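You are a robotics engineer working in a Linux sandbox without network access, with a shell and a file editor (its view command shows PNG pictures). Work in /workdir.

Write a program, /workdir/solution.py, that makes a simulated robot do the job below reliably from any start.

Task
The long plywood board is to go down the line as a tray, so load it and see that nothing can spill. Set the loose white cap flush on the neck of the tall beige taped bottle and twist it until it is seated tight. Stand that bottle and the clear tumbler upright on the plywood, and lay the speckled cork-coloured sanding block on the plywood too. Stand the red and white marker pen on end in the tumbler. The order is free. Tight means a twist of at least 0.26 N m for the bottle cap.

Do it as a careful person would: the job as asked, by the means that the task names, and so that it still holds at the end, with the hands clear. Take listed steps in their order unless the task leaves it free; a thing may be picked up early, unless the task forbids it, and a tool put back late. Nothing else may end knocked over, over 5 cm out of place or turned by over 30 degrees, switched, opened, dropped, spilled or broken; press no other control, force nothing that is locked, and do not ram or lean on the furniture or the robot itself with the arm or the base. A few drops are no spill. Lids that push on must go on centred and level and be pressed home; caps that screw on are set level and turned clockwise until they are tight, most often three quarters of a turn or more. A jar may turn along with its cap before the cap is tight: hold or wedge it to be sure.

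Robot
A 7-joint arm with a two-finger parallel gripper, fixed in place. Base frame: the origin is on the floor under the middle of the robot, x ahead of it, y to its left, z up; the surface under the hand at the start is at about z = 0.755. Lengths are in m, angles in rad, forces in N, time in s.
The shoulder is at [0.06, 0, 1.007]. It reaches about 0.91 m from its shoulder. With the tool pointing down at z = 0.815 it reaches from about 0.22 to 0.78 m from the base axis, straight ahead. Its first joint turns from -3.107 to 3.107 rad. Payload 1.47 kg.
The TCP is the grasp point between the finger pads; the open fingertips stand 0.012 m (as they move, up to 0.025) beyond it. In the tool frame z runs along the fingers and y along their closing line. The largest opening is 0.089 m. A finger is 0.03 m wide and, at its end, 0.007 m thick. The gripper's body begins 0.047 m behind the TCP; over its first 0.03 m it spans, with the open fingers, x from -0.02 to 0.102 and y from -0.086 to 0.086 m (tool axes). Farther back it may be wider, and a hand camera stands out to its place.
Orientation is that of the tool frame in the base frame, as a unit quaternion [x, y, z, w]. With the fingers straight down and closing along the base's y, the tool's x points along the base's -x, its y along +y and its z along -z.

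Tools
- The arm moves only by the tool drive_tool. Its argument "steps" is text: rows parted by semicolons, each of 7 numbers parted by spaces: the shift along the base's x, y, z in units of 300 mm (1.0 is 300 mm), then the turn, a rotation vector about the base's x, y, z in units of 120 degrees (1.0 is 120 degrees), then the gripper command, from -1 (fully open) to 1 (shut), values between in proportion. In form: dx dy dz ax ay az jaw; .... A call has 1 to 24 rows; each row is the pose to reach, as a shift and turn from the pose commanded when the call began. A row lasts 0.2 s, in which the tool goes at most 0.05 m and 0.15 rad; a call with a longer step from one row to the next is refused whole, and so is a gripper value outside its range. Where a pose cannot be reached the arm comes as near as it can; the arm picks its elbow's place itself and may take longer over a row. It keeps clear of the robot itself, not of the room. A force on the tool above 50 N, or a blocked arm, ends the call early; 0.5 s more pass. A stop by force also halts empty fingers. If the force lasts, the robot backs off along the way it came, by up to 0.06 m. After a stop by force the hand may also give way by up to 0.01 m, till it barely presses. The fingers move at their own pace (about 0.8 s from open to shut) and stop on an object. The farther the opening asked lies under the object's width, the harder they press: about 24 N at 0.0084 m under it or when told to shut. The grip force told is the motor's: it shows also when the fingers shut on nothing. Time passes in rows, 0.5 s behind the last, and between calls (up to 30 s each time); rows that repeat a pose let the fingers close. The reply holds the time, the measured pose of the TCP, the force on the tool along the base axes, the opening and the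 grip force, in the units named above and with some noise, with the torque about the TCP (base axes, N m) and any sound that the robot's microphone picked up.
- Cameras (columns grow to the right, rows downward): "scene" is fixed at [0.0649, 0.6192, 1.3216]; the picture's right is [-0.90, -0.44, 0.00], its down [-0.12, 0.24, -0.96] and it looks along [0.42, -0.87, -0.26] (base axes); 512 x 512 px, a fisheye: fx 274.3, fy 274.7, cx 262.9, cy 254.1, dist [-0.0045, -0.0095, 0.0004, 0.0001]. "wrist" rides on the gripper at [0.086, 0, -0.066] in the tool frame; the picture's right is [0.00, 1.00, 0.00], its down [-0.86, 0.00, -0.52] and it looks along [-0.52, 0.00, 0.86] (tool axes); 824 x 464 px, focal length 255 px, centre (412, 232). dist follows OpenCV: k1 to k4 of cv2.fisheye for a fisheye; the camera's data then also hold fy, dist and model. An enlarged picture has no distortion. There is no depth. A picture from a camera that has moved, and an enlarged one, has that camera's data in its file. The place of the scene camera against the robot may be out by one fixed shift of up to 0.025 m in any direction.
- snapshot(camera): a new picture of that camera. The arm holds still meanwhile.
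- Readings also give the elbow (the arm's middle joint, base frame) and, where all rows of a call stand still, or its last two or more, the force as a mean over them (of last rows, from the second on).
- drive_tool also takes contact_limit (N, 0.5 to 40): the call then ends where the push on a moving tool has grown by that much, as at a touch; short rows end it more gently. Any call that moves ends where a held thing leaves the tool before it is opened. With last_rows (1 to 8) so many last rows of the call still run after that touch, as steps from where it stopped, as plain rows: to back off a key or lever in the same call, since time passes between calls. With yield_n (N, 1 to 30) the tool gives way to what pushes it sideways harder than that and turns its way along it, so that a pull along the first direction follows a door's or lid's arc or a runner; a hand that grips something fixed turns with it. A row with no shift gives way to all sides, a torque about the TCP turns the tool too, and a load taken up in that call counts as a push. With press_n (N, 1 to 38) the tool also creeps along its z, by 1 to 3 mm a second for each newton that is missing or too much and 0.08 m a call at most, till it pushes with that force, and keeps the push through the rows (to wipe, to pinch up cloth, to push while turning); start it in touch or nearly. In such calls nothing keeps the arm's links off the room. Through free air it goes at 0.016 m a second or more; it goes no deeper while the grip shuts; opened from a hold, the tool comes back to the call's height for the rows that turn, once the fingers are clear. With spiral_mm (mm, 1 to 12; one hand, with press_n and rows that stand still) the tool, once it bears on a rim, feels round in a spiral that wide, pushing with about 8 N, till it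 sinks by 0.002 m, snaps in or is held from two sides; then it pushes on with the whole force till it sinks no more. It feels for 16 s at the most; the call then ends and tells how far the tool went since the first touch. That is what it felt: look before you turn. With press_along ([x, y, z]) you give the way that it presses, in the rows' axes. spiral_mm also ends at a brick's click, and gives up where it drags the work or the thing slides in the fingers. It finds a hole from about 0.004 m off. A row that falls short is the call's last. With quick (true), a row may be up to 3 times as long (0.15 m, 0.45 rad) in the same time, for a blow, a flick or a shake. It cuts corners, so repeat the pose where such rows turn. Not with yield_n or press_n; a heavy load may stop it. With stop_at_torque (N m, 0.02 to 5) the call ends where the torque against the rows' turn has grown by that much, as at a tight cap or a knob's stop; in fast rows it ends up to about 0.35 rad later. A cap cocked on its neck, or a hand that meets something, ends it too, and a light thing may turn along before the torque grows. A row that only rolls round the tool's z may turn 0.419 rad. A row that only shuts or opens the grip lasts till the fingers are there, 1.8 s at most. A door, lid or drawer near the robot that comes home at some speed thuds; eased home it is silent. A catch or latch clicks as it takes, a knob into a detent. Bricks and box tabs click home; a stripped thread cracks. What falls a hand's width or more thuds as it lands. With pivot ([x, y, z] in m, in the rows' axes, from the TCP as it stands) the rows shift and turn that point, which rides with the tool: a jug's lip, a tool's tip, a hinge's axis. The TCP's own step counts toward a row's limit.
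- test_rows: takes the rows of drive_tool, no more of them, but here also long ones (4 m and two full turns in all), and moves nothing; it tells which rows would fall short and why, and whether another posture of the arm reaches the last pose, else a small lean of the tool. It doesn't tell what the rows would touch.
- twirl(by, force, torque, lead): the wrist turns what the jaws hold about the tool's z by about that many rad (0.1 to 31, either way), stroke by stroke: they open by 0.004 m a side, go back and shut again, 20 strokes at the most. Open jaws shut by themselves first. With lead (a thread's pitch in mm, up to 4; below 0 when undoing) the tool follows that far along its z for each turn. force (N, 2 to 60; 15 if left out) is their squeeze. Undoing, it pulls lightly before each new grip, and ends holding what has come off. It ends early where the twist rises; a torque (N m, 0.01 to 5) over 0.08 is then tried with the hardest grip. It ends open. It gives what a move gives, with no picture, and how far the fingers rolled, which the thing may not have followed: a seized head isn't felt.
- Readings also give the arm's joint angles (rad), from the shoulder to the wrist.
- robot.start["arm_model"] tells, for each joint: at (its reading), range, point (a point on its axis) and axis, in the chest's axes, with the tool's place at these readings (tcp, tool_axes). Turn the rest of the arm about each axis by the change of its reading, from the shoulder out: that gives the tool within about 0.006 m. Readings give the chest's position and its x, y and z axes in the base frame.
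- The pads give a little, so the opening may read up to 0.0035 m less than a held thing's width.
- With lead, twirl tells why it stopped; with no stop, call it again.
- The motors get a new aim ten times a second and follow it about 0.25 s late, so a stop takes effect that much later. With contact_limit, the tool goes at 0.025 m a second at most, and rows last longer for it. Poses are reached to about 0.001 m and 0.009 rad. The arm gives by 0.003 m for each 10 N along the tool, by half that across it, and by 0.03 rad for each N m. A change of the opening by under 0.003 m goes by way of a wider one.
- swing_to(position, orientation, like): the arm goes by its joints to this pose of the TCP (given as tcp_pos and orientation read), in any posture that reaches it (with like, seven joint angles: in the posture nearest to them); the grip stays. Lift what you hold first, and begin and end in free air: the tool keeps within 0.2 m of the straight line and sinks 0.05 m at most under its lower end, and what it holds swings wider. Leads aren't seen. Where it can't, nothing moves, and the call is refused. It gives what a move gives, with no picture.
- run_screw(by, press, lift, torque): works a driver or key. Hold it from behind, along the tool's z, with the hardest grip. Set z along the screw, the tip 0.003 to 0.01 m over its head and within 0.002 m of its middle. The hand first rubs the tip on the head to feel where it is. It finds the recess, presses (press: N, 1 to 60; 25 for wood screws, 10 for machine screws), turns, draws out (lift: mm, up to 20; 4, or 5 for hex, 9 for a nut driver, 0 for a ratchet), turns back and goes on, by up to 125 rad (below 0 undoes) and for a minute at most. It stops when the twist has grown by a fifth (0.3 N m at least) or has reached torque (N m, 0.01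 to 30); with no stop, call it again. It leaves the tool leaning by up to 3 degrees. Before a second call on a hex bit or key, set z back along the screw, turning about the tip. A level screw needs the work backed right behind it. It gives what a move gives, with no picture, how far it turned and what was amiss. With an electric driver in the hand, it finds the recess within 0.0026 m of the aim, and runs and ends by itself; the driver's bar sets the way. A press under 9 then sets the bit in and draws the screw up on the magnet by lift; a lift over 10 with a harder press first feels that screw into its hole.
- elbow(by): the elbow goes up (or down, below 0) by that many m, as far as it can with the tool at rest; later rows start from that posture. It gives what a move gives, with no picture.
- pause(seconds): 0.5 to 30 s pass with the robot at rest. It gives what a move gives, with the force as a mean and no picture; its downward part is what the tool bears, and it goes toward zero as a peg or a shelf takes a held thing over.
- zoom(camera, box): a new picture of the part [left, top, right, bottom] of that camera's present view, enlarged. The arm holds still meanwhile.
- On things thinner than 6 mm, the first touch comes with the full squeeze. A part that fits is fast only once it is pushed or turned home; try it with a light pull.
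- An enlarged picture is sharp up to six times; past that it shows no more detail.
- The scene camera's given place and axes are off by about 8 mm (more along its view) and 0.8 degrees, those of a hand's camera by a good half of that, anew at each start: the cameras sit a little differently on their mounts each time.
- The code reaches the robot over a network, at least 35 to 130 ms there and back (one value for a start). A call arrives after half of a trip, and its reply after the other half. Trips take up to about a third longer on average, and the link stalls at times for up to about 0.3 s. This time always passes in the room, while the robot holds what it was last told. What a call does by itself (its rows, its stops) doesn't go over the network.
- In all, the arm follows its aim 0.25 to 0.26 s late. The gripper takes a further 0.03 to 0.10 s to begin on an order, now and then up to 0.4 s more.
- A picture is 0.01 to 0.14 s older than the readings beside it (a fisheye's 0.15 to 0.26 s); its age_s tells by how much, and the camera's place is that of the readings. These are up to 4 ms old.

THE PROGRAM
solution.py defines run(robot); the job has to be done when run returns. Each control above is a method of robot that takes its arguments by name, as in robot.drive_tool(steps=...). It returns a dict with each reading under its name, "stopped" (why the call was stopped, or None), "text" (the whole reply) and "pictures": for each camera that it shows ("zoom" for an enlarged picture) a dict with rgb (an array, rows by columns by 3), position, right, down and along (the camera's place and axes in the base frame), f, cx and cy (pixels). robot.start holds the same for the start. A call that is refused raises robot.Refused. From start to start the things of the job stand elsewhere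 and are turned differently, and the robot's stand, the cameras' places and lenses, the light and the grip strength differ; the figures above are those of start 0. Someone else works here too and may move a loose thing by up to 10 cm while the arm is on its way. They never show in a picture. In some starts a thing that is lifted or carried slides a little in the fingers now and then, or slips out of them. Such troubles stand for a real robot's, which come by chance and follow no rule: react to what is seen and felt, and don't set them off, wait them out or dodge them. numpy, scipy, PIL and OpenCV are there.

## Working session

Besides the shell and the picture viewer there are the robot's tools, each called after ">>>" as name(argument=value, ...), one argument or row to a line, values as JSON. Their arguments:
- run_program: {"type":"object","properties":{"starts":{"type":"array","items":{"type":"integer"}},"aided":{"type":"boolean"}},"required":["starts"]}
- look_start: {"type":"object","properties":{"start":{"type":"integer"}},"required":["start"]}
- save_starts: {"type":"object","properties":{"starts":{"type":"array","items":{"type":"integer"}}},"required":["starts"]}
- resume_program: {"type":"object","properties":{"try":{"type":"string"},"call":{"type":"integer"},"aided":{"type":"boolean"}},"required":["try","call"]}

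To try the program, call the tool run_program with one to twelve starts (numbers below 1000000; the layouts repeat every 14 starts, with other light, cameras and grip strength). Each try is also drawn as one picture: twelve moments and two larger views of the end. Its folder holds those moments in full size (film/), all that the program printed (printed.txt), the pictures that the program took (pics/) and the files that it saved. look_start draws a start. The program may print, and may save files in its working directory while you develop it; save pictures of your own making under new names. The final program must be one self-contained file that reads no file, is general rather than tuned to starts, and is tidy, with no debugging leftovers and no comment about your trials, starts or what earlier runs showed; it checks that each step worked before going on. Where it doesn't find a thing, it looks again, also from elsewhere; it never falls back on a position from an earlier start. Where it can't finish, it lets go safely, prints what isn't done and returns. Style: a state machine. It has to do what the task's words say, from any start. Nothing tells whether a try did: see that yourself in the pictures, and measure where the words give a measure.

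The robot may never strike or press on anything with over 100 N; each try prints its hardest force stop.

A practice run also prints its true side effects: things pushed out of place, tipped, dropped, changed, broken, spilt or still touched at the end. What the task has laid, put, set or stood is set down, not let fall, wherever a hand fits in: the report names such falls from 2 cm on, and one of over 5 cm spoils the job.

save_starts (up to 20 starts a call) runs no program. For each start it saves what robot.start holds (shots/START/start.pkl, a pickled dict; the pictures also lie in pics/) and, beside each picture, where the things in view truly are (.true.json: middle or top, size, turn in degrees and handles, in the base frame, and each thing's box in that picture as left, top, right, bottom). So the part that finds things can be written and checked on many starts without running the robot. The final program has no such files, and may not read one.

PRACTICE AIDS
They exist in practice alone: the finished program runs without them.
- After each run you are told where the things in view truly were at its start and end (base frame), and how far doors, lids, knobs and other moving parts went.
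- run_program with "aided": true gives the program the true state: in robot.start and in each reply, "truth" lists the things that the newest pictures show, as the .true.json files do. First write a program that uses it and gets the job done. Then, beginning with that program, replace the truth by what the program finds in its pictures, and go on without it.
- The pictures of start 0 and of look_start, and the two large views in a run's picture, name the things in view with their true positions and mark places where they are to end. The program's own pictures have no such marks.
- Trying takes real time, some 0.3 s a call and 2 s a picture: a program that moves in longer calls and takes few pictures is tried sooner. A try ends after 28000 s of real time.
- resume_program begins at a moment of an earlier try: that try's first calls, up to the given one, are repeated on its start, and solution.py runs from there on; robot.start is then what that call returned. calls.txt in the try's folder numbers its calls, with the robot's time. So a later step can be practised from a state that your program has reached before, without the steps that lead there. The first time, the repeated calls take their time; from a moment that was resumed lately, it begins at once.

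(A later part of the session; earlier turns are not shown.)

View /workdir/pics/m0.png

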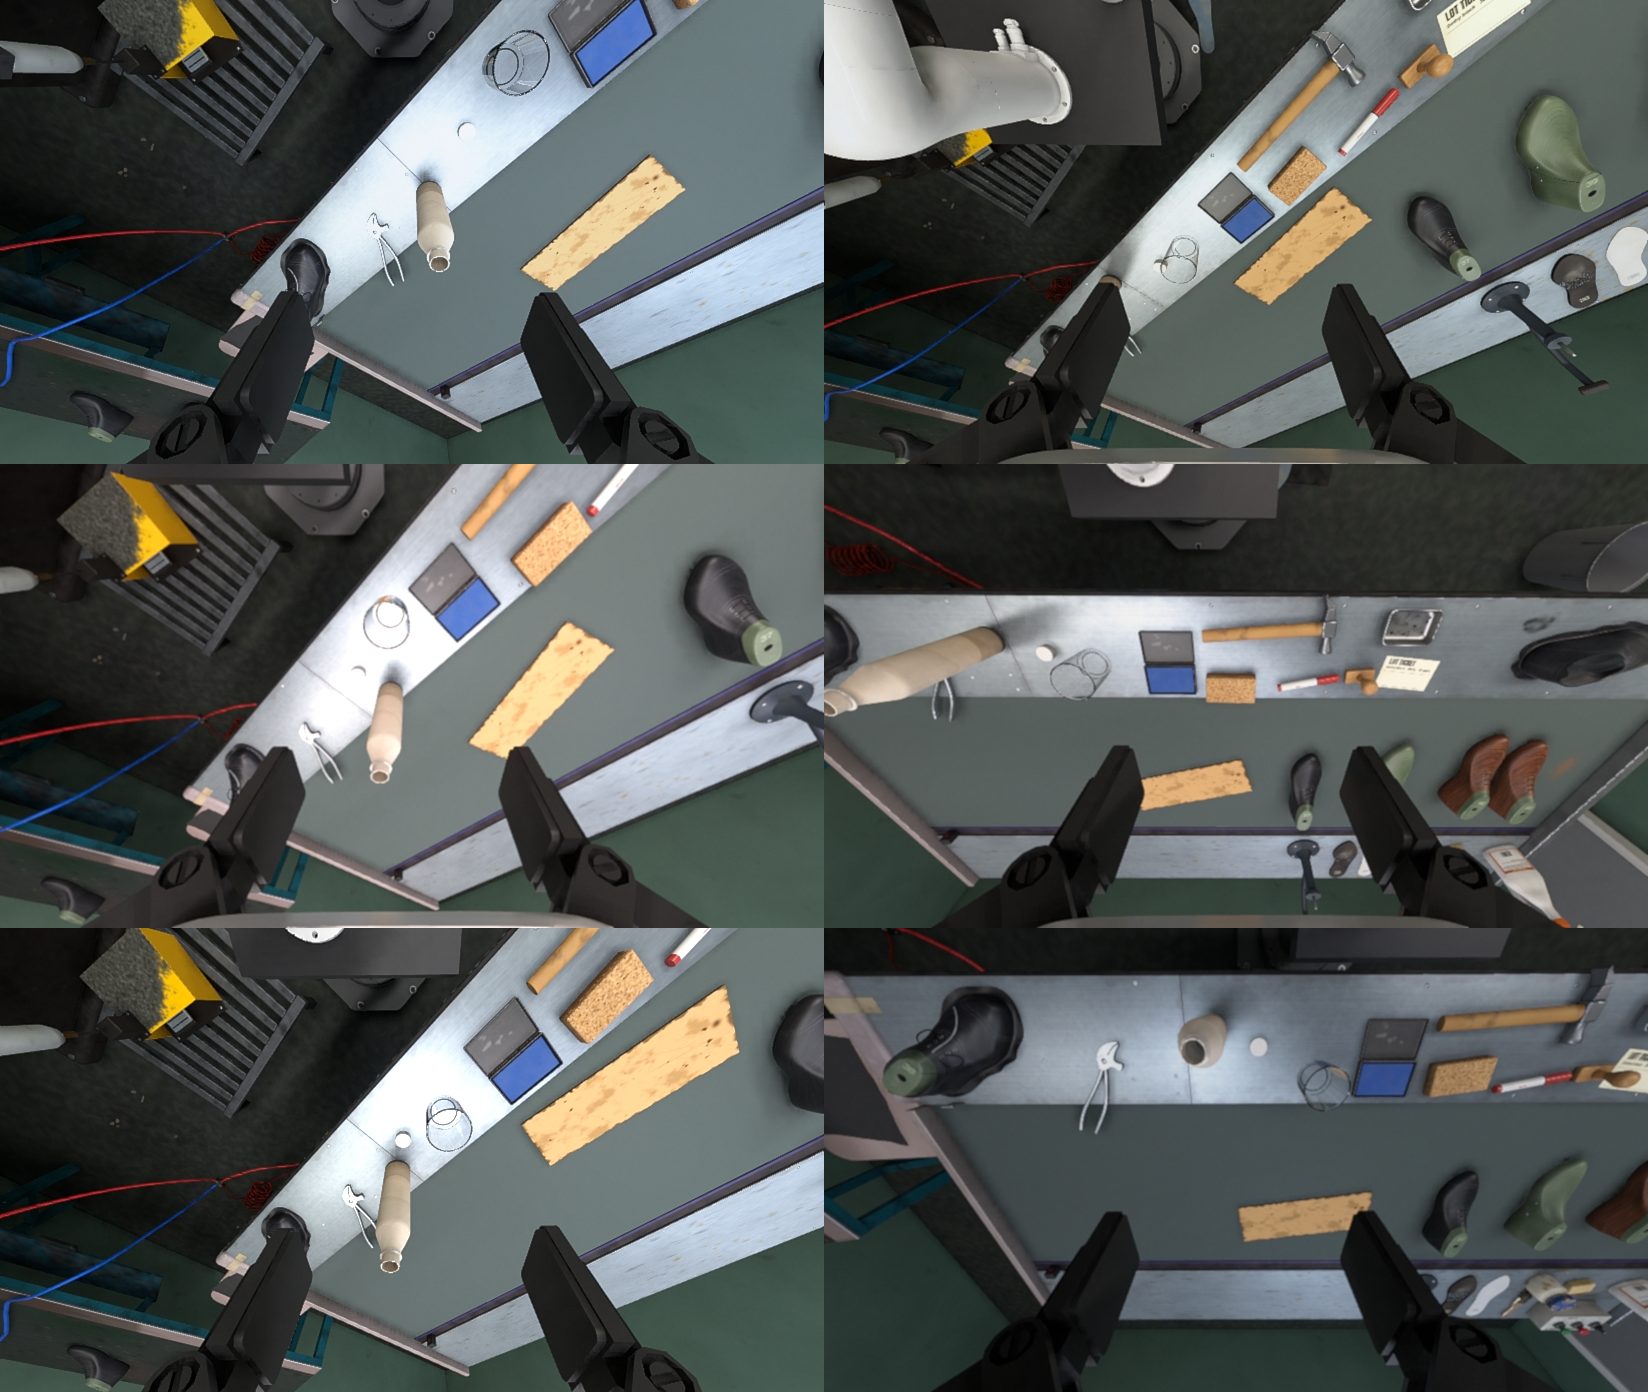

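View /workdir/pics/m6.png

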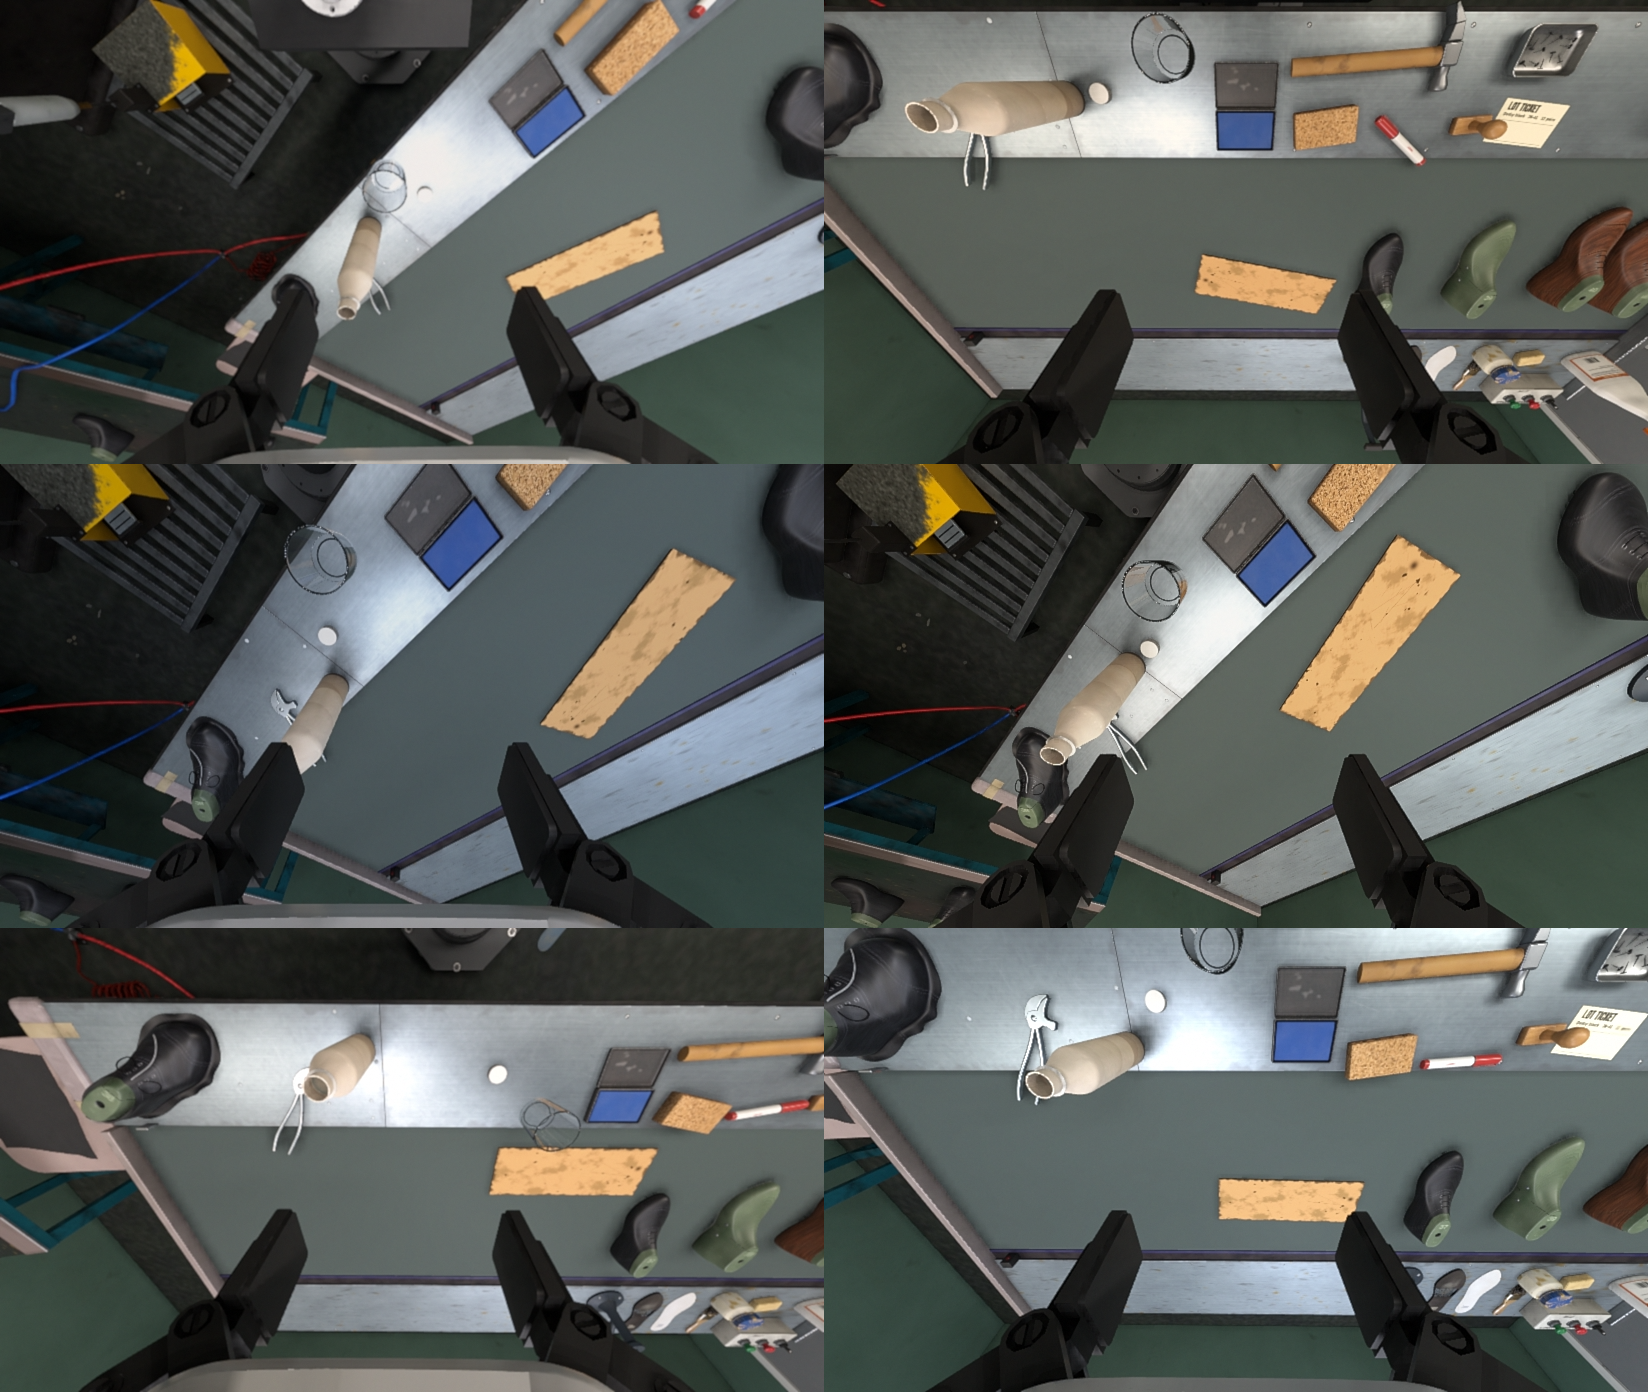

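>>> look_start(
  start=3,
)

```text
clock: 0.0
tcp_pos: [0.2829, 0.1503, 1.2035]
orientation: [0.0, 1.0, 0.0, 0.0]
ft_force: [0.5, 0.0, -1.2]
ft_torque: [0.0, -0.02, 0.02]
gripper_width: 0.0889
grip_force: 0.0
joint angles: [0.953, -0.593, -0.199, 1.862, -0.115, 1.861, -2.388]
elbow: [-0.0043, -0.1054, 1.2784]
chest position: [-0.0, -0.0, 1.0069]
chest axes: [[1.0, 0.0, 0.0], [0.0, 1.0, 0.0], [0.0, 0.0, 1.0]]
pictures: runs/002_start3/pics/000_scene.png, runs/002_start3/pics/000_wrist.png
```

View /workdir/runs/002_start3/pics/000_scene.png

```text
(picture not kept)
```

```bash
cd /workdir; python3 -c "
import cv2, numpy as np
rows=[cv2.imread(f'/workdir/shots/{s}/pics/000_scene.png') for s in range(1,13)]
cv2.imwrite(f'/workdir/pics/ms.png',np.vstack([np.hstack(rows[i:i+4]) for i in (0,4,8)]))
"
```

```text
(no output)
```

View /workdir/pics/ms.png

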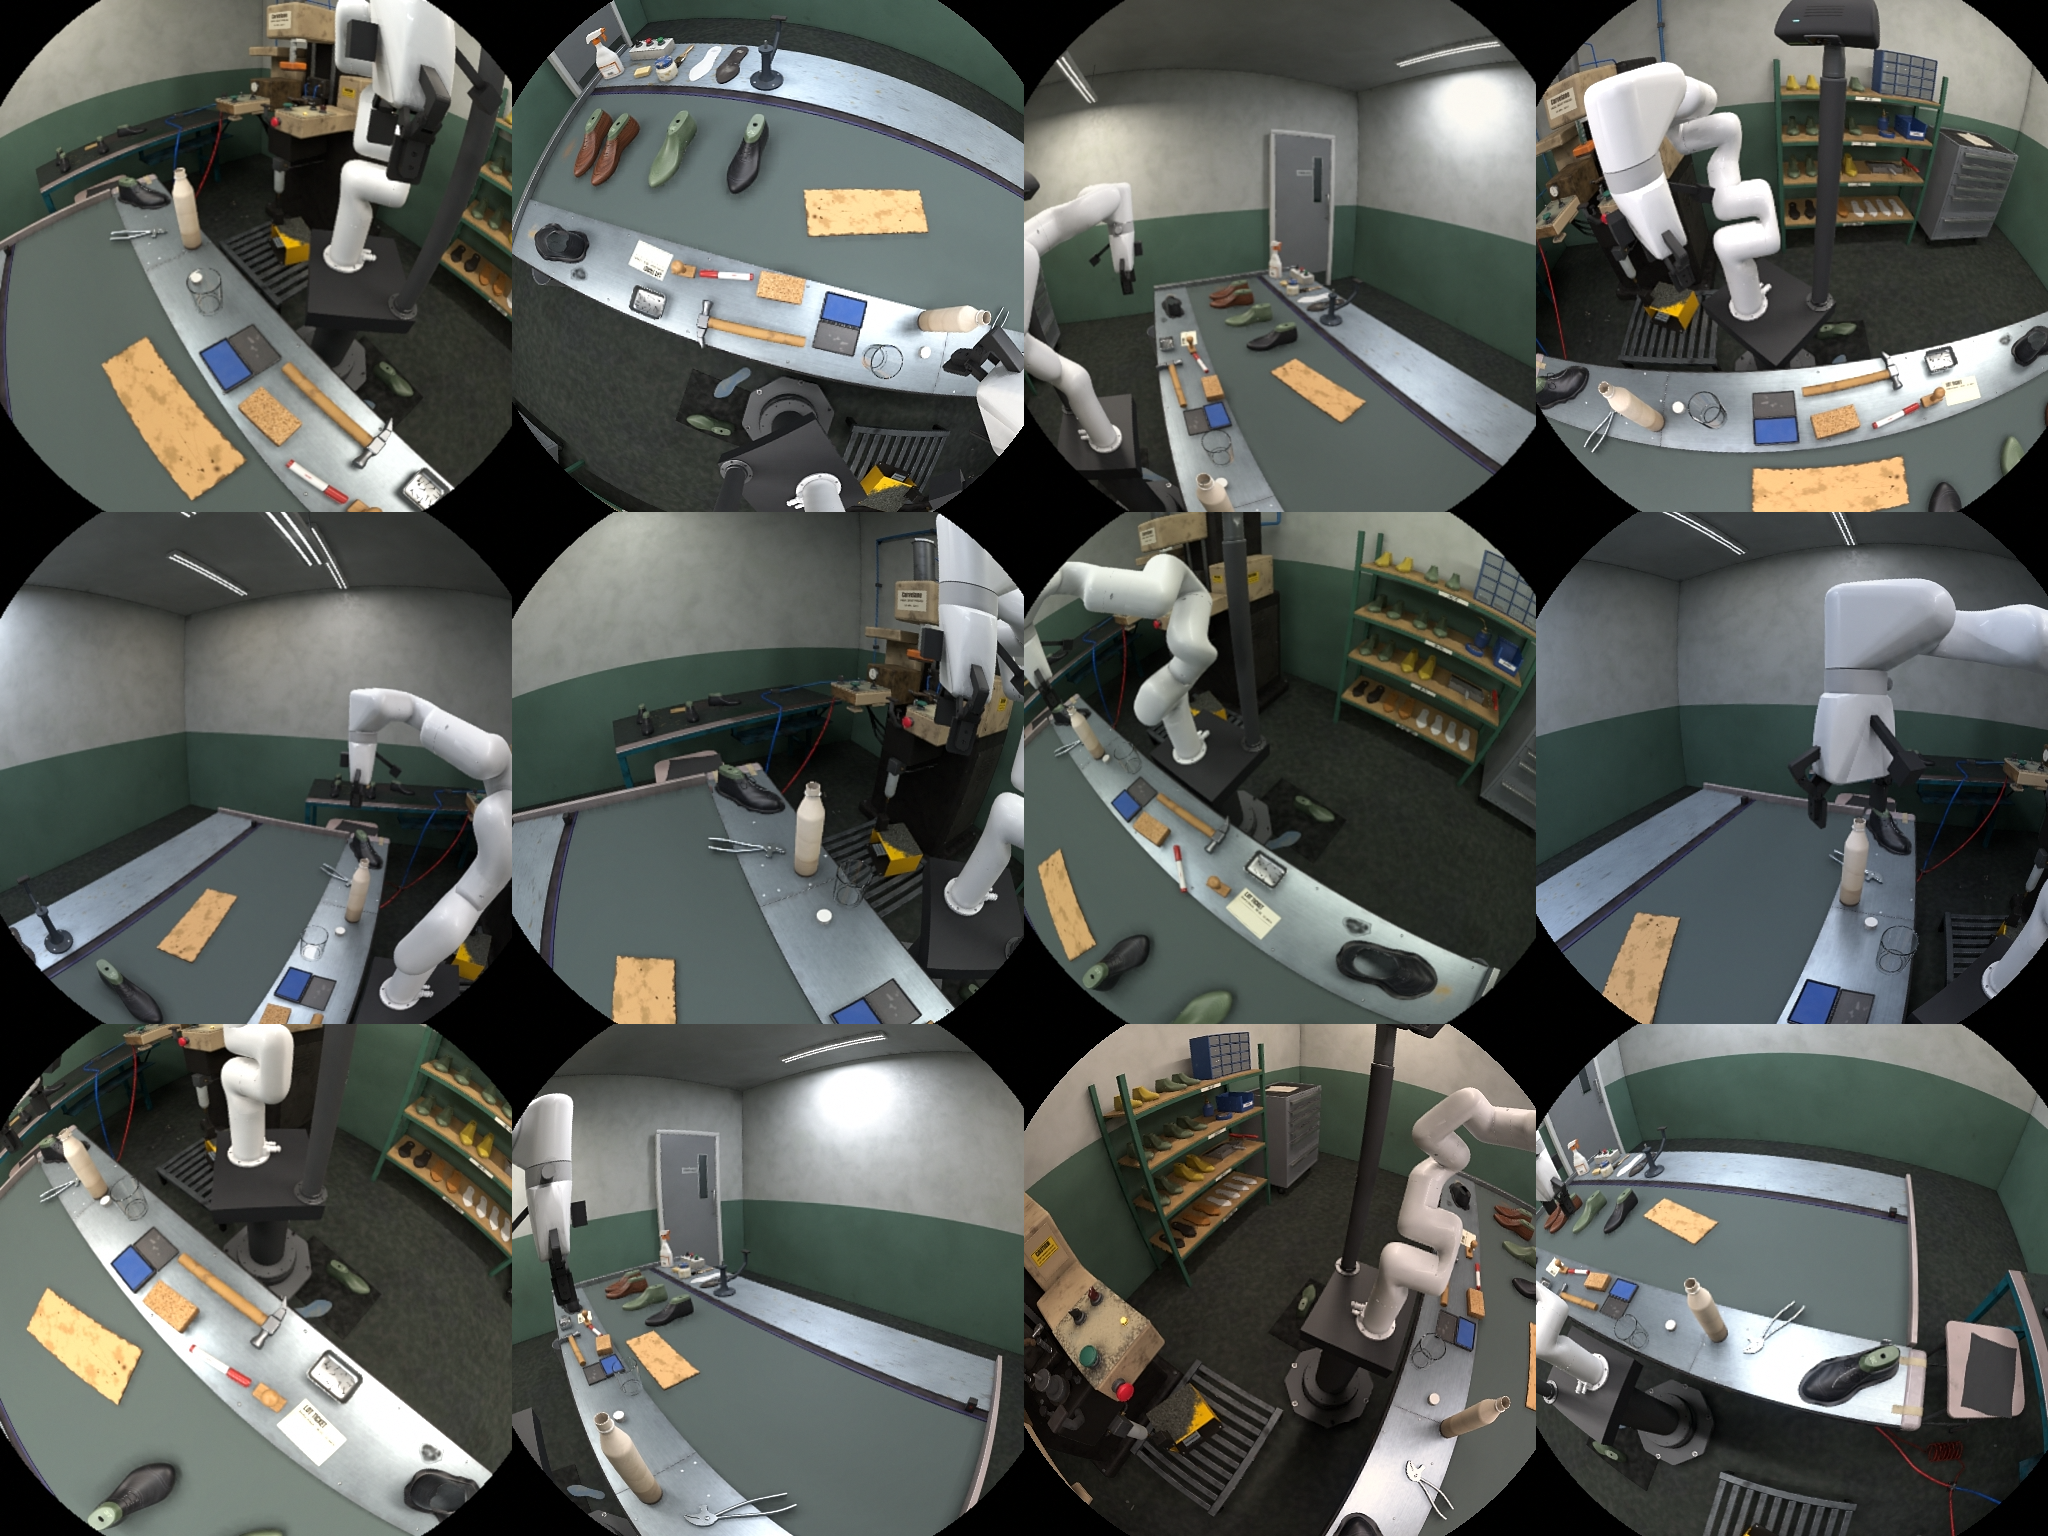

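```bash
mkdir -p /workdir/dev; cd /workdir; cat > dev/kin0.py <<'EOF'
import pickle, numpy as np
from scipy.spatial.transform import Rotation as Rot
for s in (0,3,7,9):
    d=pickle.load(open(f'shots/{s}/start.pkl','rb'))
    m=d['arm_model']
    P=np.array(m['point']);A=np.array(m['axis']);at=np.array(m['at'])
    def fk(q):
        R=np.eye(3);t=np.zeros(3);pts=[];ax=[]
        for i in range(7):
            pts.append(R@P[i]+t);ax.append(R@A[i])
            Ri=Rot.from_rotvec(A[i]/np.linalg.norm(A[i])*(q[i]-at[i])).as_matrix()
            t=t+R@(P[i]-Ri@P[i]);R=R@Ri
        return np.array(pts),np.array(ax),R@np.array(m['tcp'])+t,R@np.array(m['tool_axes']).T
    np.set_printoptions(precision=4,suppress=True)
    p,a,t,R=fk(np.zeros(7))
    print(np.hstack([p,a]),t);print(R, m['range'])
EOF
python3 dev/kin0.py | head -60
```

```text
[[ 0.06    0.      0.      0.      0.      1.    ]
 [ 0.06    0.      0.     -0.0001  1.      0.    ]
 [ 0.06   -0.      0.293  -0.     -0.      1.    ]
 [ 0.1124 -0.      0.293  -0.0002  1.      0.    ]
 [ 0.0349 -0.      0.6355 -0.0001 -0.0001  1.    ]
 [ 0.0349 -0.      0.6355 -0.0001  1.      0.0001]
 [-0.0411 -0.      0.7326  0.      0.      1.    ]] [-0.0411  0.      0.8824]
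[[-1.      0.0002  0.    ]
 [-0.0002 -1.      0.    ]
 [ 0.      0.      1.    ]] [[-3.05433, 3.05433], [-2.02458, 2.05949], [-3.05433, 3.05433], [-0.05236, 3.15905], [-3.05433, 3.05433], [-1.65806, 3.10669], [-3.05433, 3.05433]]
[[ 0.06    0.      0.      0.      0.      1.    ]
 [ 0.06    0.      0.      0.      1.      0.    ]
 [ 0.06   -0.      0.293   0.      0.      0.9999]
 [ 0.1125 -0.0001  0.293  -0.      1.      0.    ]
 [ 0.035   0.      0.6355 -0.     -0.      1.    ]
 [ 0.035   0.      0.6355 -0.0001  1.      0.    ]
 [-0.0409  0.      0.7325  0.      0.      1.    ]] [-0.0409  0.      0.8823]
[[-1.     -0.0001  0.    ]
 [ 0.0001 -1.      0.    ]
 [ 0.      0.      1.    ]] [[-3.05433, 3.05433], [-2.02458, 2.05949], [-3.05433, 3.05433], [-0.05236, 3.15905], [-3.05433, 3.05433], [-1.65806, 3.10669], [-3.05433, 3.05433]]
[[ 0.06    0.      0.      0.      0.      1.    ]
 [ 0.06    0.      0.     -0.      1.      0.    ]
 [ 0.06   -0.      0.293  -0.     -0.      1.    ]
 [ 0.1124  0.      0.293  -0.0001  1.      0.    ]
 [ 0.0348 -0.      0.6356 -0.0001 -0.      1.    ]
 [ 0.0348 -0.      0.6356 -0.0001  1.      0.    ]
 [-0.0411 -0.0001  0.7326 -0.0002 -0.0001  1.    ]] [-0.0411 -0.0001  0.8824]
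[[-1.      0.0001 -0.0002]
 [-0.0001 -1.     -0.0001]
 [-0.0002 -0.0001  1.    ]] [[-3.05433, 3.05433], [-2.02458, 2.05949], [-3.05433, 3.05433], [-0.05236, 3.15905], [-3.05433, 3.05433], [-1.65806, 3.10669], [-3.05433, 3.05433]]
[[ 0.06    0.      0.      0.      0.      1.    ]
 [ 0.06    0.      0.     -0.0001  1.0001  0.    ]
 [ 0.06   -0.      0.293  -0.      0.      1.    ]
 [ 0.1125 -0.      0.293  -0.      1.      0.    ]
 [ 0.0349 -0.      0.6354 -0.0001 -0.      1.    ]
 [ 0.0349 -0.      0.6354 -0.      1.      0.    ]
 [-0.0412  0.      0.7324 -0.0002 -0.      1.    ]] [-0.0412  0.      0.8822]
[[-1.      0.0001 -0.0002]
 [-0.0001 -1.     -0.    ]
 [-0.0002 -0.      1.    ]] [[-3.05433, 3.05433], [-2.02458, 2.05949], [-3.05433, 3.05433], [-0.05236, 3.15905], [-3.05433, 3.05433], [-1.65806, 3.10669], [-3.05433, 3.05433]]
```

```bash
cd /workdir; cat > dev/base0.py <<'EOF'
import pickle, math, time, os
import numpy as np, cv2
from scipy.spatial.transform import Rotation as Rot
np.set_printoptions(precision=4,suppress=True,linewidth=160)
UP=np.array([0,0,1.])
def rv(v): return Rot.from_rotvec(v).as_matrix()
def lean(az,tilt,roll=0.):
    down=np.diag([1.,-1,-1])
    return rv([0,0,az])@rv([0,-tilt,0])@down@rv([0,0,roll])
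class Kin:
    def __init__(s,start):
        m=start['arm_model'];s.c=np.array(start['chest position'])
        s.P=np.array(m['point']);A=np.array(m['axis']);s.A=A/np.linalg.norm(A,axis=1)[:,None]
        s.at=np.array(m['at']);s.lim=np.array(m['range']);s.tcp=np.array(m['tcp']);s.R0=Rot.from_matrix(np.array(m['tool_axes']).T).as_matrix()
    def fk(s,q):
        R=np.eye(3);t=s.c.copy();pts=[];ax=[]
        for i in range(7):
            pts.append(R@s.P[i]+t);ax.append(R@s.A[i])
            Ri=cv2.Rodrigues(s.A[i]*(q[i]-s.at[i]))[0]
            t=t+R@(s.P[i]-Ri@s.P[i]);R=R@Ri
        return R@s.tcp+t,R@s.R0,np.array(pts),np.array(ax)
    def ik(s,p,R,q=None):
        if q is None: q=np.array([math.atan2(p[1],p[0]-.06),0,0,1.5,0,1.3,0.])
        q=np.array(q,float)
        for it in range(100):
            t,Rc,pts,ax=s.fk(q)
            e=np.r_[p-t,0.3*cv2.Rodrigues(R@Rc.T)[0].ravel()]
            if np.linalg.norm(e)<2e-4: return q
            J=np.vstack([np.cross(ax,t-pts).T,0.3*ax.T])
            W=np.array([1,1,.3,1,1,1,1])
            dq=W*((J*W).T@np.linalg.solve((J*W)@(J*W).T+1e-4*np.eye(6),e))
            dq*=min(1,0.4/np.abs(dq).max())
            q=np.clip(q+dq,s.lim[:,0]+.05,s.lim[:,1]-.05)
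        return None
class Arm:
    def __init__(s,robot):
        s.r=robot;s.last=robot.start;s.jaw=-1.;s.n=0
        s.kin=Kin(robot.start) if 'arm_model' in robot.start else None
    @property
    def p(s): return np.array(s.last['tcp_pos'])
    @property
    def R(s): return Rot.from_quat(s.last['orientation']).as_matrix()
    def call(s,name,show=False,**k):
        r=getattr(s.r,name)(**k)
        if 'tcp_pos' in r: s.last=r
        if show: print('>>',name,{a:b for a,b in k.items() if a!='steps'},'\n   ',r['text'].replace('\n',' | '))
        elif r.get('stopped'): print('STOP',r['stopped'])
        return r
    def rows(s,rows,**k):
        return s.call('drive_tool',steps='; '.join(' '.join('%.5f'%v for v in [*(np.array(d)/.3),*(np.array(w)/math.radians(120)),j]) for d,w,j in rows),**k)
    def move(s,p,R=None,step=.045,hold=0,**k):
        p=np.array(p,float)
        if R is None: R=s.R
        while True:
            d=p-s.p;w=Rot.from_matrix(R@s.R.T).as_rotvec()
            n=max(1,math.ceil(max(np.linalg.norm(d)/step,np.linalg.norm(w)/.14)))
            m=min(n,22)
            r=s.rows([(d*min(i,m)/n,w*min(i,m)/n,s.jaw) for i in range(1,m+1+hold)],**k)
            if m==n or r['stopped']: return r
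    def swing(s,p,R,**k):
        q=s.kin.ik(np.array(p),R)
        return s.call('swing_to',position=[float(v) for v in p],orientation=[float(v) for v in Rot.from_matrix(R).as_quat()],like=[float(v) for v in q],**k)
    def grip(s,j,**k):
        s.jaw=j
        return s.rows([([0,0,0],[0,0,0],j)]*2,**k)
    def snap(s,name,cam='wrist',box=None):
        r=s.call('snapshot',camera=cam) if box is None else s.call('zoom',camera=cam,box=[int(b) for b in box])
        pic=dict(list(r['pictures'].values())[0]);pic['tcp']=s.p;pic['R']=s.R;pic['truth']=r.get('truth');pic['width']=s.last['gripper_width']
        pickle.dump(pic,open(name+'.pkl','wb'));cv2.imwrite('my_'+name+'.png',pic['rgb'][...,::-1])
        return pic
def project(pic,X):
    d=np.asarray(X)-pic['position']
    x,y,z=d@pic['right'],d@pic['down'],d@pic['along']
    if pic.get('model')=='fisheye':
        r=np.hypot(x,y);th=np.arctan2(r,z);k=pic['dist'];t=th*(1+k[0]*th**2+k[1]*th**4+k[2]*th**6+k[3]*th**8)
        return np.stack([pic['cx']+pic['f']*t*x/r,pic['cy']+pic['fy']*t*y/r],-1)
    return np.stack([pic['cx']+pic['f']*x/z,pic['cy']+pic['f']*y/z],-1)
CAM=np.array([.086,0,-.066]);CAMZ=np.array([-.52,0,.854])
def lookpose(X,az,elev,dist):
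    """camera looks at X along azimuth az, elev from vertical"""
    R=lean(az,elev+math.radians(31.3))
    return np.array(X)-dist*(R@CAMZ)-R@CAM,R
EOF
cat > dev/e1.py <<'EOF'
def run(robot):
    a=Arm(robot)
    print(os.getcwd(), [k for k in robot.start], dir(robot))
    B=np.array([0.526,0.106,.755]);C=np.array([.445,.121,.771]);T=np.array([.388,.203,.755]);M=np.array([.098,.566,.764]);K=np.array([.201,.443,.785]);P=np.array([.351,.547,.753])
    az=lambda X: math.atan2(X[1],X[0]-.06)
    r=a.swing([.42,.2,1.2],lean(.5,.5),show=True); print(list(r['pictures']))
    pic=a.snap('hi')
    sc=robot.start['pictures']['scene']
    u=project(sc,a.p-a.R[:,2]*.08); a.snap('grip1','scene',[u[0]-110,u[1]-110,u[0]+110,u[1]+110])
    for nm,X,el,d,half in [('neck',B+[0,0,.24],.7,.25,60),('mouth',B+[0,0,.253],0,.2,60),('bot',B+[0,0,.13],.7,.42,120),('cap',C,0,.42,40),('tum',T+[0,0,.05],0,.4,70),('tum2',T+[0,0,.05],.4,.35,70),('blk',K,0,.25,100),('mark',M,0,.25,100),('ply',P,.3,.4,200)]:
        p,R=lookpose(X,az(X)+(0.9 if nm in('neck','bot','tum2') else 0),el,d)
        try:
            r=a.swing(p,R,show=True)
        except Exception as e:
            print(nm,'fail',e);continue
        pic=a.snap(nm)
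        u=project(pic,X)
        z=a.snap(nm+'z',box=[u[0]-half,u[1]-half,u[0]+half,u[1]+half])
        print(nm,{k:(v if k!='rgb' else v.shape) for k,v in z.items() if k!='truth'})
    print(z['truth'])
    r=a.move(a.p+[0,0,.05],show=True);print(list(r['pictures']))
EOF
cat dev/base0.py dev/e1.py > solution.py
```

```text
(no output)
```

>>> run_program(
  starts=[4],
  aided=true,
)

```text
start 4: the program crashed; ended at 4 s after 3 calls; force stops 0; side effects: none; picture: runs/003_start4/film.png
truly, at the start (base frame, m): taped bottle middle [0.526, 0.106, 0.881], turned -14.0 degrees; sanding block middle [0.201, 0.443, 0.77], turned 143.0 degrees; long plywood offcut middle [0.351, 0.547, 0.75], turned -139.0 degrees; tumbler middle [0.388, 0.203, 0.801], turned -126.0 degrees; marker pen middle [0.098, 0.566, 0.764], turned 147.0 degrees; bottle cap middle [0.445, 0.121, 0.763], turned 135.0 degrees
truly, at the end (base frame, m): taped bottle middle [0.526, 0.106, 0.881], turned -14.0 degrees; sanding block middle [0.201, 0.443, 0.77], turned 143.0 degrees; long plywood offcut middle [0.351, 0.547, 0.75], turned -139.0 degrees; tumbler middle [0.388, 0.203, 0.801], turned -126.0 degrees; marker pen middle [0.098, 0.566, 0.764], turned 147.0 degrees; bottle cap middle [0.445, 0.121, 0.763], turned 135.0 degrees
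/workdir/runs/003_start4 ['stopped', 'text', 'clock', 'tcp_pos', 'orientation', 'ft_force', 'ft_torque', 'gripper_width', 'grip_force', 'joint angles', 'elbow', 'chest position', 'chest axes', 'truth', 'pictures', 'arm_model'] ['Refused', '__class__', '__delattr__', '__dict__', '__dir__', '__doc__', '__eq__', '__firstlineno__', '__format__', '__ge__', '__getattr__', '__getattribute__', '__getstate__', '__gt__', '__hash__', '__init__', '__init_subclass__', '__le__', '__lt__', '__module__', '__ne__', '__new__', '__reduce__', '__reduce_ex__', '__repr__', '__setattr__', '__sizeof__', '__static_attributes__', '__str__', '__subclasshook__', '__weakref__', '_answer', '_n', 'start']
>> swing_to {'position': [0.42, 0.2, 1.2], 'orientation': [0.9387912809451864, 0.23971276930210153, 0.23971276930210153, -0.061208719054813655], 'like': [0.5080208034886624, -0.5583881353756612, 0.0003668475990873532, 2.072264265425863, -0.004266276281920816, 1.127735277366218, 0.00936398891355909]} 
    clock: 3.6 | tcp_pos: [0.4204, 0.1995, 1.1999] | orientation: [0.939, 0.24, 0.24, -0.062] | ft_force: [-0.1, 0.4, -0.6] | ft_torque: [-0.01, 0.01, 0.0] | gripper_width: 0.0888 | grip_force: 0.0 | joint angles: [0.492, -0.559, 0.009, 2.073, 0.007, 1.127, 0.0] | elbow: [-0.0397, -0.0513, 1.2822] | chest position: [-0.0002, 0.0001, 1.0069] | chest axes: [[1.0, 0.0, 0.0], [0.0, 1.0, 0.0], [0.0, 0.0, 1.0]]
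[]
Traceback (most recent call last):
  File "solution.py", line 91, in run
    u=project(sc,a.p-a.R[:,2]*.08); a.snap('grip1','scene',[u[0]-110,u[1]-110,u[0]+110,u[1]+110])
                                    ~~~~~~^^^^^^^^^^^^^^^^^^^^^^^^^^^^^^^^^^^^^^^^^^^^^^^^^^^^^^^
  File "solution.py", line 67, in snap
    r=s.call('snapshot',camera=cam) if box is None else s.call('zoom',camera=cam,box=[int(b) for b in box])
                                                        ~~~~~~^^^^^^^^^^^^^^^^^^^^^^^^^^^^^^^^^^^^^^^^^^^^^
  File "solution.py", line 44, in call
    r=getattr(s.r,name)(**k)
Refused: -42 is not a number from 0 to 512
```

```bash
cd /workdir; python3 - <<'EOF'
s=open('dev/base0.py').read()
s=s.replace("""    def snap(s,name,cam='wrist',box=None):
""","""    def snap(s,name,cam='wrist',box=None):
        if box is not None:
            W,H=(824,464) if cam=='wrist' else (512,512)
            box=np.clip(box,0,[W,H,W,H])
""")
open('dev/base0.py','w').write(s)
EOF
cat dev/base0.py dev/e1.py > solution.py
```

```text
(no output)
```

>>> run_program(
  starts=[4],
  aided=true,
)

```text
start 4: the program ran to its end; ended at 33 s after 31 calls; force stops 0; side effects: none; picture: runs/004_start4/film.png
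truly, at the start (base frame, m): taped bottle middle [0.526, 0.106, 0.881], turned -14.0 degrees; sanding block middle [0.201, 0.443, 0.77], turned 143.0 degrees; long plywood offcut middle [0.351, 0.547, 0.75], turned -139.0 degrees; tumbler middle [0.388, 0.203, 0.801], turned -126.0 degrees; marker pen middle [0.098, 0.566, 0.764], turned 147.0 degrees; bottle cap middle [0.445, 0.121, 0.763], turned 135.0 degrees
truly, at the end (base frame, m): taped bottle middle [0.526, 0.106, 0.881], turned -14.0 degrees; sanding block middle [0.201, 0.443, 0.77], turned 143.0 degrees; long plywood offcut middle [0.351, 0.547, 0.75], turned -139.0 degrees; tumbler middle [0.388, 0.203, 0.801], turned -126.0 degrees; marker pen middle [0.098, 0.566, 0.764], turned 147.0 degrees; ink pad middle [0.282, 0.319, 0.763], turned 135.0 degrees; shoe hammer middle [0.078, 0.41, 0.767], turned 139.0 degrees
truly, parts that move: pliers handle turns from 0 (shut) to 30 (open) degrees: 0 at the start, 0 to 0 on the way, 0 at the end
th: 0.0888 | grip_force: 0.0 | joint angles: [1.089, -0.342, -0.007, 2.637, -0.005, -0.003, 0.003] | elbow: [0.038, -0.0436, 1.3006] | chest position: [-0.0002, 0.0001, 1.0069] | chest axes: [[1.0, 0.0, 0.0], [0.0, 1.0, 0.0], [0.0, 0.0, 1.0]]
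ply {'position': array([0.2947, 0.4445, 1.1352]), 'right': array([ 0.8841, -0.4671, -0.0021]), 'down': array([-0.4458, -0.8425, -0.3025]), 'along': array([ 0.1396,  0.2683, -0.9532]), 'f': 296.2, 'cx': 410.8, 'cy': 229.7, 'age_s': 0.021, 'rgb': (464, 824, 3), 'tcp': array([0.2913, 0.4375, 1.0263]), 'R': array([[ 0.3099,  0.8828,  0.3529],
       [ 0.5814, -0.4697,  0.6644],
       [ 0.7523, -0.0007, -0.6588]]), 'width': 0.0888}
[{'name': 'taped bottle', 'centre': [0.526, 0.106, 0.881], 'size': [0.058, 0.058, 0.253], 'yaw': -14.0, 'tilt': 0, 'foot_top_z': [0.755, 1.008]}, {'name': 'sanding block', 'centre': [0.201, 0.443, 0.77], 'size': [0.11, 0.062, 0.03], 'yaw': 143.0, 'tilt': 0, 'foot_top_z': [0.755, 0.785]}, {'name': 'long plywood offcut', 'centre': [0.351, 0.547, 0.75], 'size': [0.135, 0.364, 0.006], 'yaw': -139.0, 'tilt': 0, 'foot_top_z': [0.747, 0.753]}, {'name': 'tumbler', 'centre': [0.388, 0.203, 0.801], 'size': [0.08, 0.078, 0.092], 'yaw': -126.0, 'tilt': 0, 'foot_top_z': [0.755, 0.847]}, {'name': 'marker pen', 'centre': [0.098, 0.566, 0.764], 'size': [0.135, 0.02, 0.018], 'yaw': 147.0, 'tilt': 0, 'foot_top_z': [0.755, 0.773]}, {'name': 'ink pad', 'centre': [0.282, 0.319, 0.763], 'size': [0.11, 0.144, 0.016], 'yaw': 135.0, 'tilt': 0, 'foot_top_z': [0.755, 0.771]}, {'name': 'shoe hammer', 'centre': [0.078, 0.41, 0.767], 'size': [0.269, 0.118, 0.027], 'yaw': 139.0, 'tilt': 1, 'foot_top_z': [0.752, 0.782]}, {'name': 'rubber stamp', 'centre': [0.006, 0.63, 0.794], 'size': [0.062, 0.032, 0.078], 'yaw': 140.0, 'tilt': 0, 'foot_top_z': [0.755, 0.833], 'handles': [[0.006, 0.63, 0.816]]}, {'name': 'bottle cap', 'centre': [0.445, 0.121, 0.763], 'size': [0.033, 0.033, 0.016], 'yaw': 135.0, 'tilt': 0, 'foot_top_z': [0.755, 0.771]}]
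>> drive_tool {} 
    clock: 33.3 | tcp_pos: [0.2928, 0.4364, 1.077] | orientation: [0.78, 0.47, 0.354, -0.214] | ft_force: [-0.7, -0.9, 0.7] | ft_torque: [-0.03, -0.02, 0.01] | gripper_width: 0.0888 | grip_force: 0.0 | joint angles: [1.093, -0.428, -0.012, 2.548, 0.002, 0.169, -0.005] | elbow: [0.0272, -0.0661, 1.2936] | joints allow a turn about the tool's z of: [3.84, -3.84] | chest position: [-0.0002, 0.0, 1.0069] | chest axes: [[1.0, 0.0, 0.0], [0.0, 1.0, 0.0001], [0.0, -0.0001, 1.0]]
[]
```

```bash
cd /workdir; ls runs/004_start4 runs/004_start4/pics; cut -c1-420 runs/004_start4/printed.txt | grep -v '^>>' | grep -E "clock|position" | head -12; cat > dev/mont.py <<'EOF'
import sys,cv2,numpy as np
out=sys.argv[1];cols=int(sys.argv[2]);w=int(sys.argv[3]);fs=sys.argv[4:]
ims=[]
for f in fs:
    im=cv2.imread(f)
    if im is None: print('missing',f);continue
    s=w/im.shape[1];im=cv2.resize(im,None,fx=s,fy=s,interpolation=cv2.INTER_AREA if s<1 else cv2.INTER_CUBIC)
    cv2.putText(im,'/'.join(f.split('/')[-3:])[-48:],(4,14),0,.45,(0,255,255),1)
    ims.append(im)
rows=[]
for i in range(0,len(ims),cols):
    r=ims[i:i+cols];h=max(x.shape[0] for x in r)
    row=np.zeros((h,w*cols,3),np.uint8)
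    for j,x in enumerate(r): row[:x.shape[0],j*w:j*w+min(w,x.shape[1])]=x[:,:w]
    rows.append(row)
cv2.imwrite(out,np.vstack(rows))
EOF
cd runs/004_start4; python3 ../../dev/mont.py ../../pics/a.png 3 520 my_neckz.png my_mouthz.png my_botz.png my_capz.png my_tumz.png my_tum2z.png my_blkz.png my_markz.png my_plyz.png
```

```text
runs/004_start4:
blk.pkl
blkz.pkl
bot.pkl
botz.pkl
calls.txt
cap.pkl
capz.pkl
film
film.png
grip1.pkl
hi.pkl
mark.pkl
markz.pkl
mouth.pkl
mouthz.pkl
my_blk.png
my_blkz.png
my_bot.png
my_botz.png
my_cap.png
my_capz.png
my_grip1.png
my_hi.png
my_mark.png
my_markz.png
my_mouth.png
my_mouthz.png
my_neck.png
my_neckz.png
my_ply.png
my_plyz.png
my_tum.png
my_tum2.png
my_tum2z.png
my_tumz.png
neck.pkl
neckz.pkl
pics
ply.pkl
plyz.pkl
printed.txt
solution.py
tum.pkl
tum2.pkl
tum2z.pkl
tumz.pkl

runs/004_start4/pics:
000_scene.json
000_scene.png
000_wrist.json
000_wrist.png
002_wrist.json
002_wrist.png
003_zoom.json
003_zoom.png
006_wrist.json
006_wrist.png
007_zoom.json
007_zoom.png
009_wrist.json
009_wrist.png
010_zoom.json
010_zoom.png
013_wrist.json
013_wrist.png
014_zoom.json
014_zoom.png
016_wrist.json
016_wrist.png
017_zoom.json
017_zoom.png
020_wrist.json
020_wrist.png
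021_zoom.json
021_zoom.png
023_wrist.json
023_wrist.png
024_zoom.json
024_zoom.png
027_wrist.json
027_wrist.png
028_zoom.json
028_zoom.png
030_wrist.json
030_wrist.png
031_zoom.json
031_zoom.png
033_wrist.json
033_wrist.png
034_zoom.json
034_zoom.png
/workdir/runs/004_start4 ['stopped', 'text', 'clock', 'tcp_pos', 'orientation', 'ft_force', 'ft_torque', 'gripper_width', 'grip_force', 'joint angles', 'elbow', 'chest position', 'chest axes', 'truth', 'pictures', 'arm_model'] ['Refused', '__class__', '__delattr__', '__dict__', '__dir__', '__doc__', '__eq__', '__firstlineno__', '__format__', '__ge__', '__getattr__', '__getattribute__', '__getstate__', '__gt__', '__ha
    clock: 3.5 | tcp_pos: [0.4202, 0.2004, 1.1999] | orientation: [0.939, 0.241, 0.237, -0.061] | ft_force: [0.0, 0.3, -0.7] | ft_torque: [0.0, 0.02, 0.0] | gripper_width: 0.0888 | grip_force: 0.0 | joint angles: [0.471, -0.555, 0.026, 2.066, 0.019, 1.133, -0.01] | elbow: [-0.0397, -0.0483, 1.2832] | chest position: [-0.0002, 0.0001, 1.0069] | chest axes: [[1.0, 0.0, 0.0], [0.0, 1.0, 0.0], [0.0, 0.0, 1.0]]
    clock: 7.1 | tcp_pos: [0.4711, -0.008, 1.0839] | orientation: [0.687, 0.432, 0.495, -0.312] | ft_force: [0.7, -0.5, 0.0] | ft_torque: [0.0, 0.01, 0.02] | gripper_width: 0.0888 | grip_force: 0.1 | joint angles: [-0.372, -0.257, -0.215, 2.349, 1.182, 1.496, -2.1] | elbow: [0.0322, -0.0018, 1.3049] | chest position: [-0.0002, 0.0001, 1.0069] | chest axes: [[1.0, 0.0, 0.0], [0.0, 1.0, 0.0], [0.0, 0.0, 1.0]]
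neck {'position': array([ 0.4556, -0.0388,  1.187 ]), 'right': array([ 0.9021, -0.4316, -0.0019]), 'down': array([-0.3295, -0.6856, -0.6491]), 'along': array([ 0.2788,  0.5862, -0.7607]), 'f': 987.3, 'cx': 408.1, 'cy': 224.3, 'age_s': 0.041, 'rgb': (464, 824, 3), 'tcp': array([ 0.4711, -0.008 ,  1.0839]), 'R': array([[ 0.1375,  0.9016,  0.4102],
    clock: 10.6 | tcp_pos: [0.4879, 0.0972, 1.1077] | orientation: [0.957, 0.107, 0.268, -0.029] | ft_force: [0.7, 0.0, 0.2] | ft_torque: [0.0, 0.01, 0.0] | gripper_width: 0.0888 | grip_force: 0.0 | joint angles: [0.218, -0.539, 0.005, 2.351, 0.002, 0.784, 0.0] | elbow: [-0.0439, -0.0218, 1.284] | chest position: [-0.0002, 0.0001, 1.0069] | chest axes: [[1.0, 0.0, 0.0], [0.0, 1.0, 0.0], [0.0, 0.0, 1.0]]
mouth {'position': array([0.5261, 0.1075, 1.2087]), 'right': array([ 0.2215, -0.9752,  0.0005]), 'down': array([-0.9752, -0.2215, -0.0022]), 'along': array([ 0.0022,  0.    , -1.    ]), 'f': 987.3, 'cx': 408.1, 'cy': 228.1, 'age_s': 0.015, 'rgb': (464, 824, 3), 'tcp': array([0.4879, 0.0972, 1.1077]), 'R': array([[ 0.8334,  0.2204,  0.5068],
    clock: 14.2 | tcp_pos: [0.4247, -0.1066, 1.1032] | orientation: [0.687, 0.432, 0.494, -0.311] | ft_force: [0.1, -0.4, -2.0] | ft_torque: [0.01, 0.0, -0.01] | gripper_width: 0.0888 | grip_force: 0.1 | joint angles: [-0.672, -0.154, -0.229, 2.18, 1.04, 1.787, -2.157] | elbow: [0.0549, -0.014, 1.303] | chest position: [-0.0002, 0.0001, 1.0069] | chest axes: [[1.0, 0.0, 0.0], [0.0, 1.0, 0.0], [0.0, 0.0, 1.0]]
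bot {'position': array([ 0.4093, -0.1372,  1.2066]), 'right': array([ 0.9019, -0.432 , -0.0005]), 'down': array([-0.3297, -0.6875, -0.647 ]), 'along': array([ 0.2792,  0.5837, -0.7625]), 'f': 493.6, 'cx': 412.0, 'cy': 230.1, 'age_s': 0.043, 'rgb': (464, 824, 3), 'tcp': array([ 0.4247, -0.1066,  1.1032]), 'R': array([[ 0.1381,  0.9014,  0.4103],
    clock: 17.8 | tcp_pos: [0.4085, 0.1095, 1.0897] | orientation: [0.952, 0.145, 0.268, -0.041] | ft_force: [1.1, 0.7, 0.5] | ft_torque: [0.0, 0.0, 0.03] | gripper_width: 0.0888 | grip_force: 0.0 | joint angles: [0.295, -0.824, 0.009, 2.573, 0.007, 0.845, -0.003] | elbow: [-0.1093, -0.0509, 1.2449] | chest position: [-0.0002, 0.0001, 1.0069] | chest axes: [[1.0, 0.0, 0.0], [0.0, 1.0, 0.0], [0.0, 0.0, 1.0]]
cap {'position': array([0.4453, 0.1221, 1.191 ]), 'right': array([ 0.2975, -0.9547, -0.0009]), 'down': array([-0.9547, -0.2975, -0.0057]), 'along': array([ 0.0052,  0.0026, -1.    ]), 'f': 1480.9, 'cx': 412.0, 'cy': 226.2, 'age_s': 0.024, 'rgb': (464, 824, 3), 'tcp': array([0.4085, 0.1095, 1.0897]), 'R': array([[ 0.8145,  0.2978,  0.498 ],
    clock: 19.3 | tcp_pos: [0.3546, 0.1827, 1.104] | orientation: [0.926, 0.263, 0.262, -0.072] | ft_force: [0.8, -0.6, 0.3] | ft_torque: [0.04, 0.03, -0.01] | gripper_width: 0.0888 | grip_force: 0.1 | joint angles: [0.543, -0.894, 0.01, 2.564, 0.007, 0.923, -0.005] | elbow: [-0.1106, -0.1003, 1.232] | chest position: [-0.0002, 0.0001, 1.0069] | chest axes: [[1.0, 0.0, 0.0], [0.0, 1.0, 0.0], [0.0, 0.0, 1.0]]
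tum {'position': array([0.3876, 0.2041, 1.2055]), 'right': array([ 0.5256, -0.8508,  0.0012]), 'down': array([-0.8507, -0.5256, -0.0055]), 'along': array([ 0.0053,  0.0018, -1.    ]), 'f': 846.2, 'cx': 412.0, 'cy': 228.7, 'age_s': 0.017, 'rgb': (464, 824, 3), 'tcp': array([0.3546, 0.1827, 1.104 ]), 'R': array([[ 0.7245,  0.5246,  0.4471],
```

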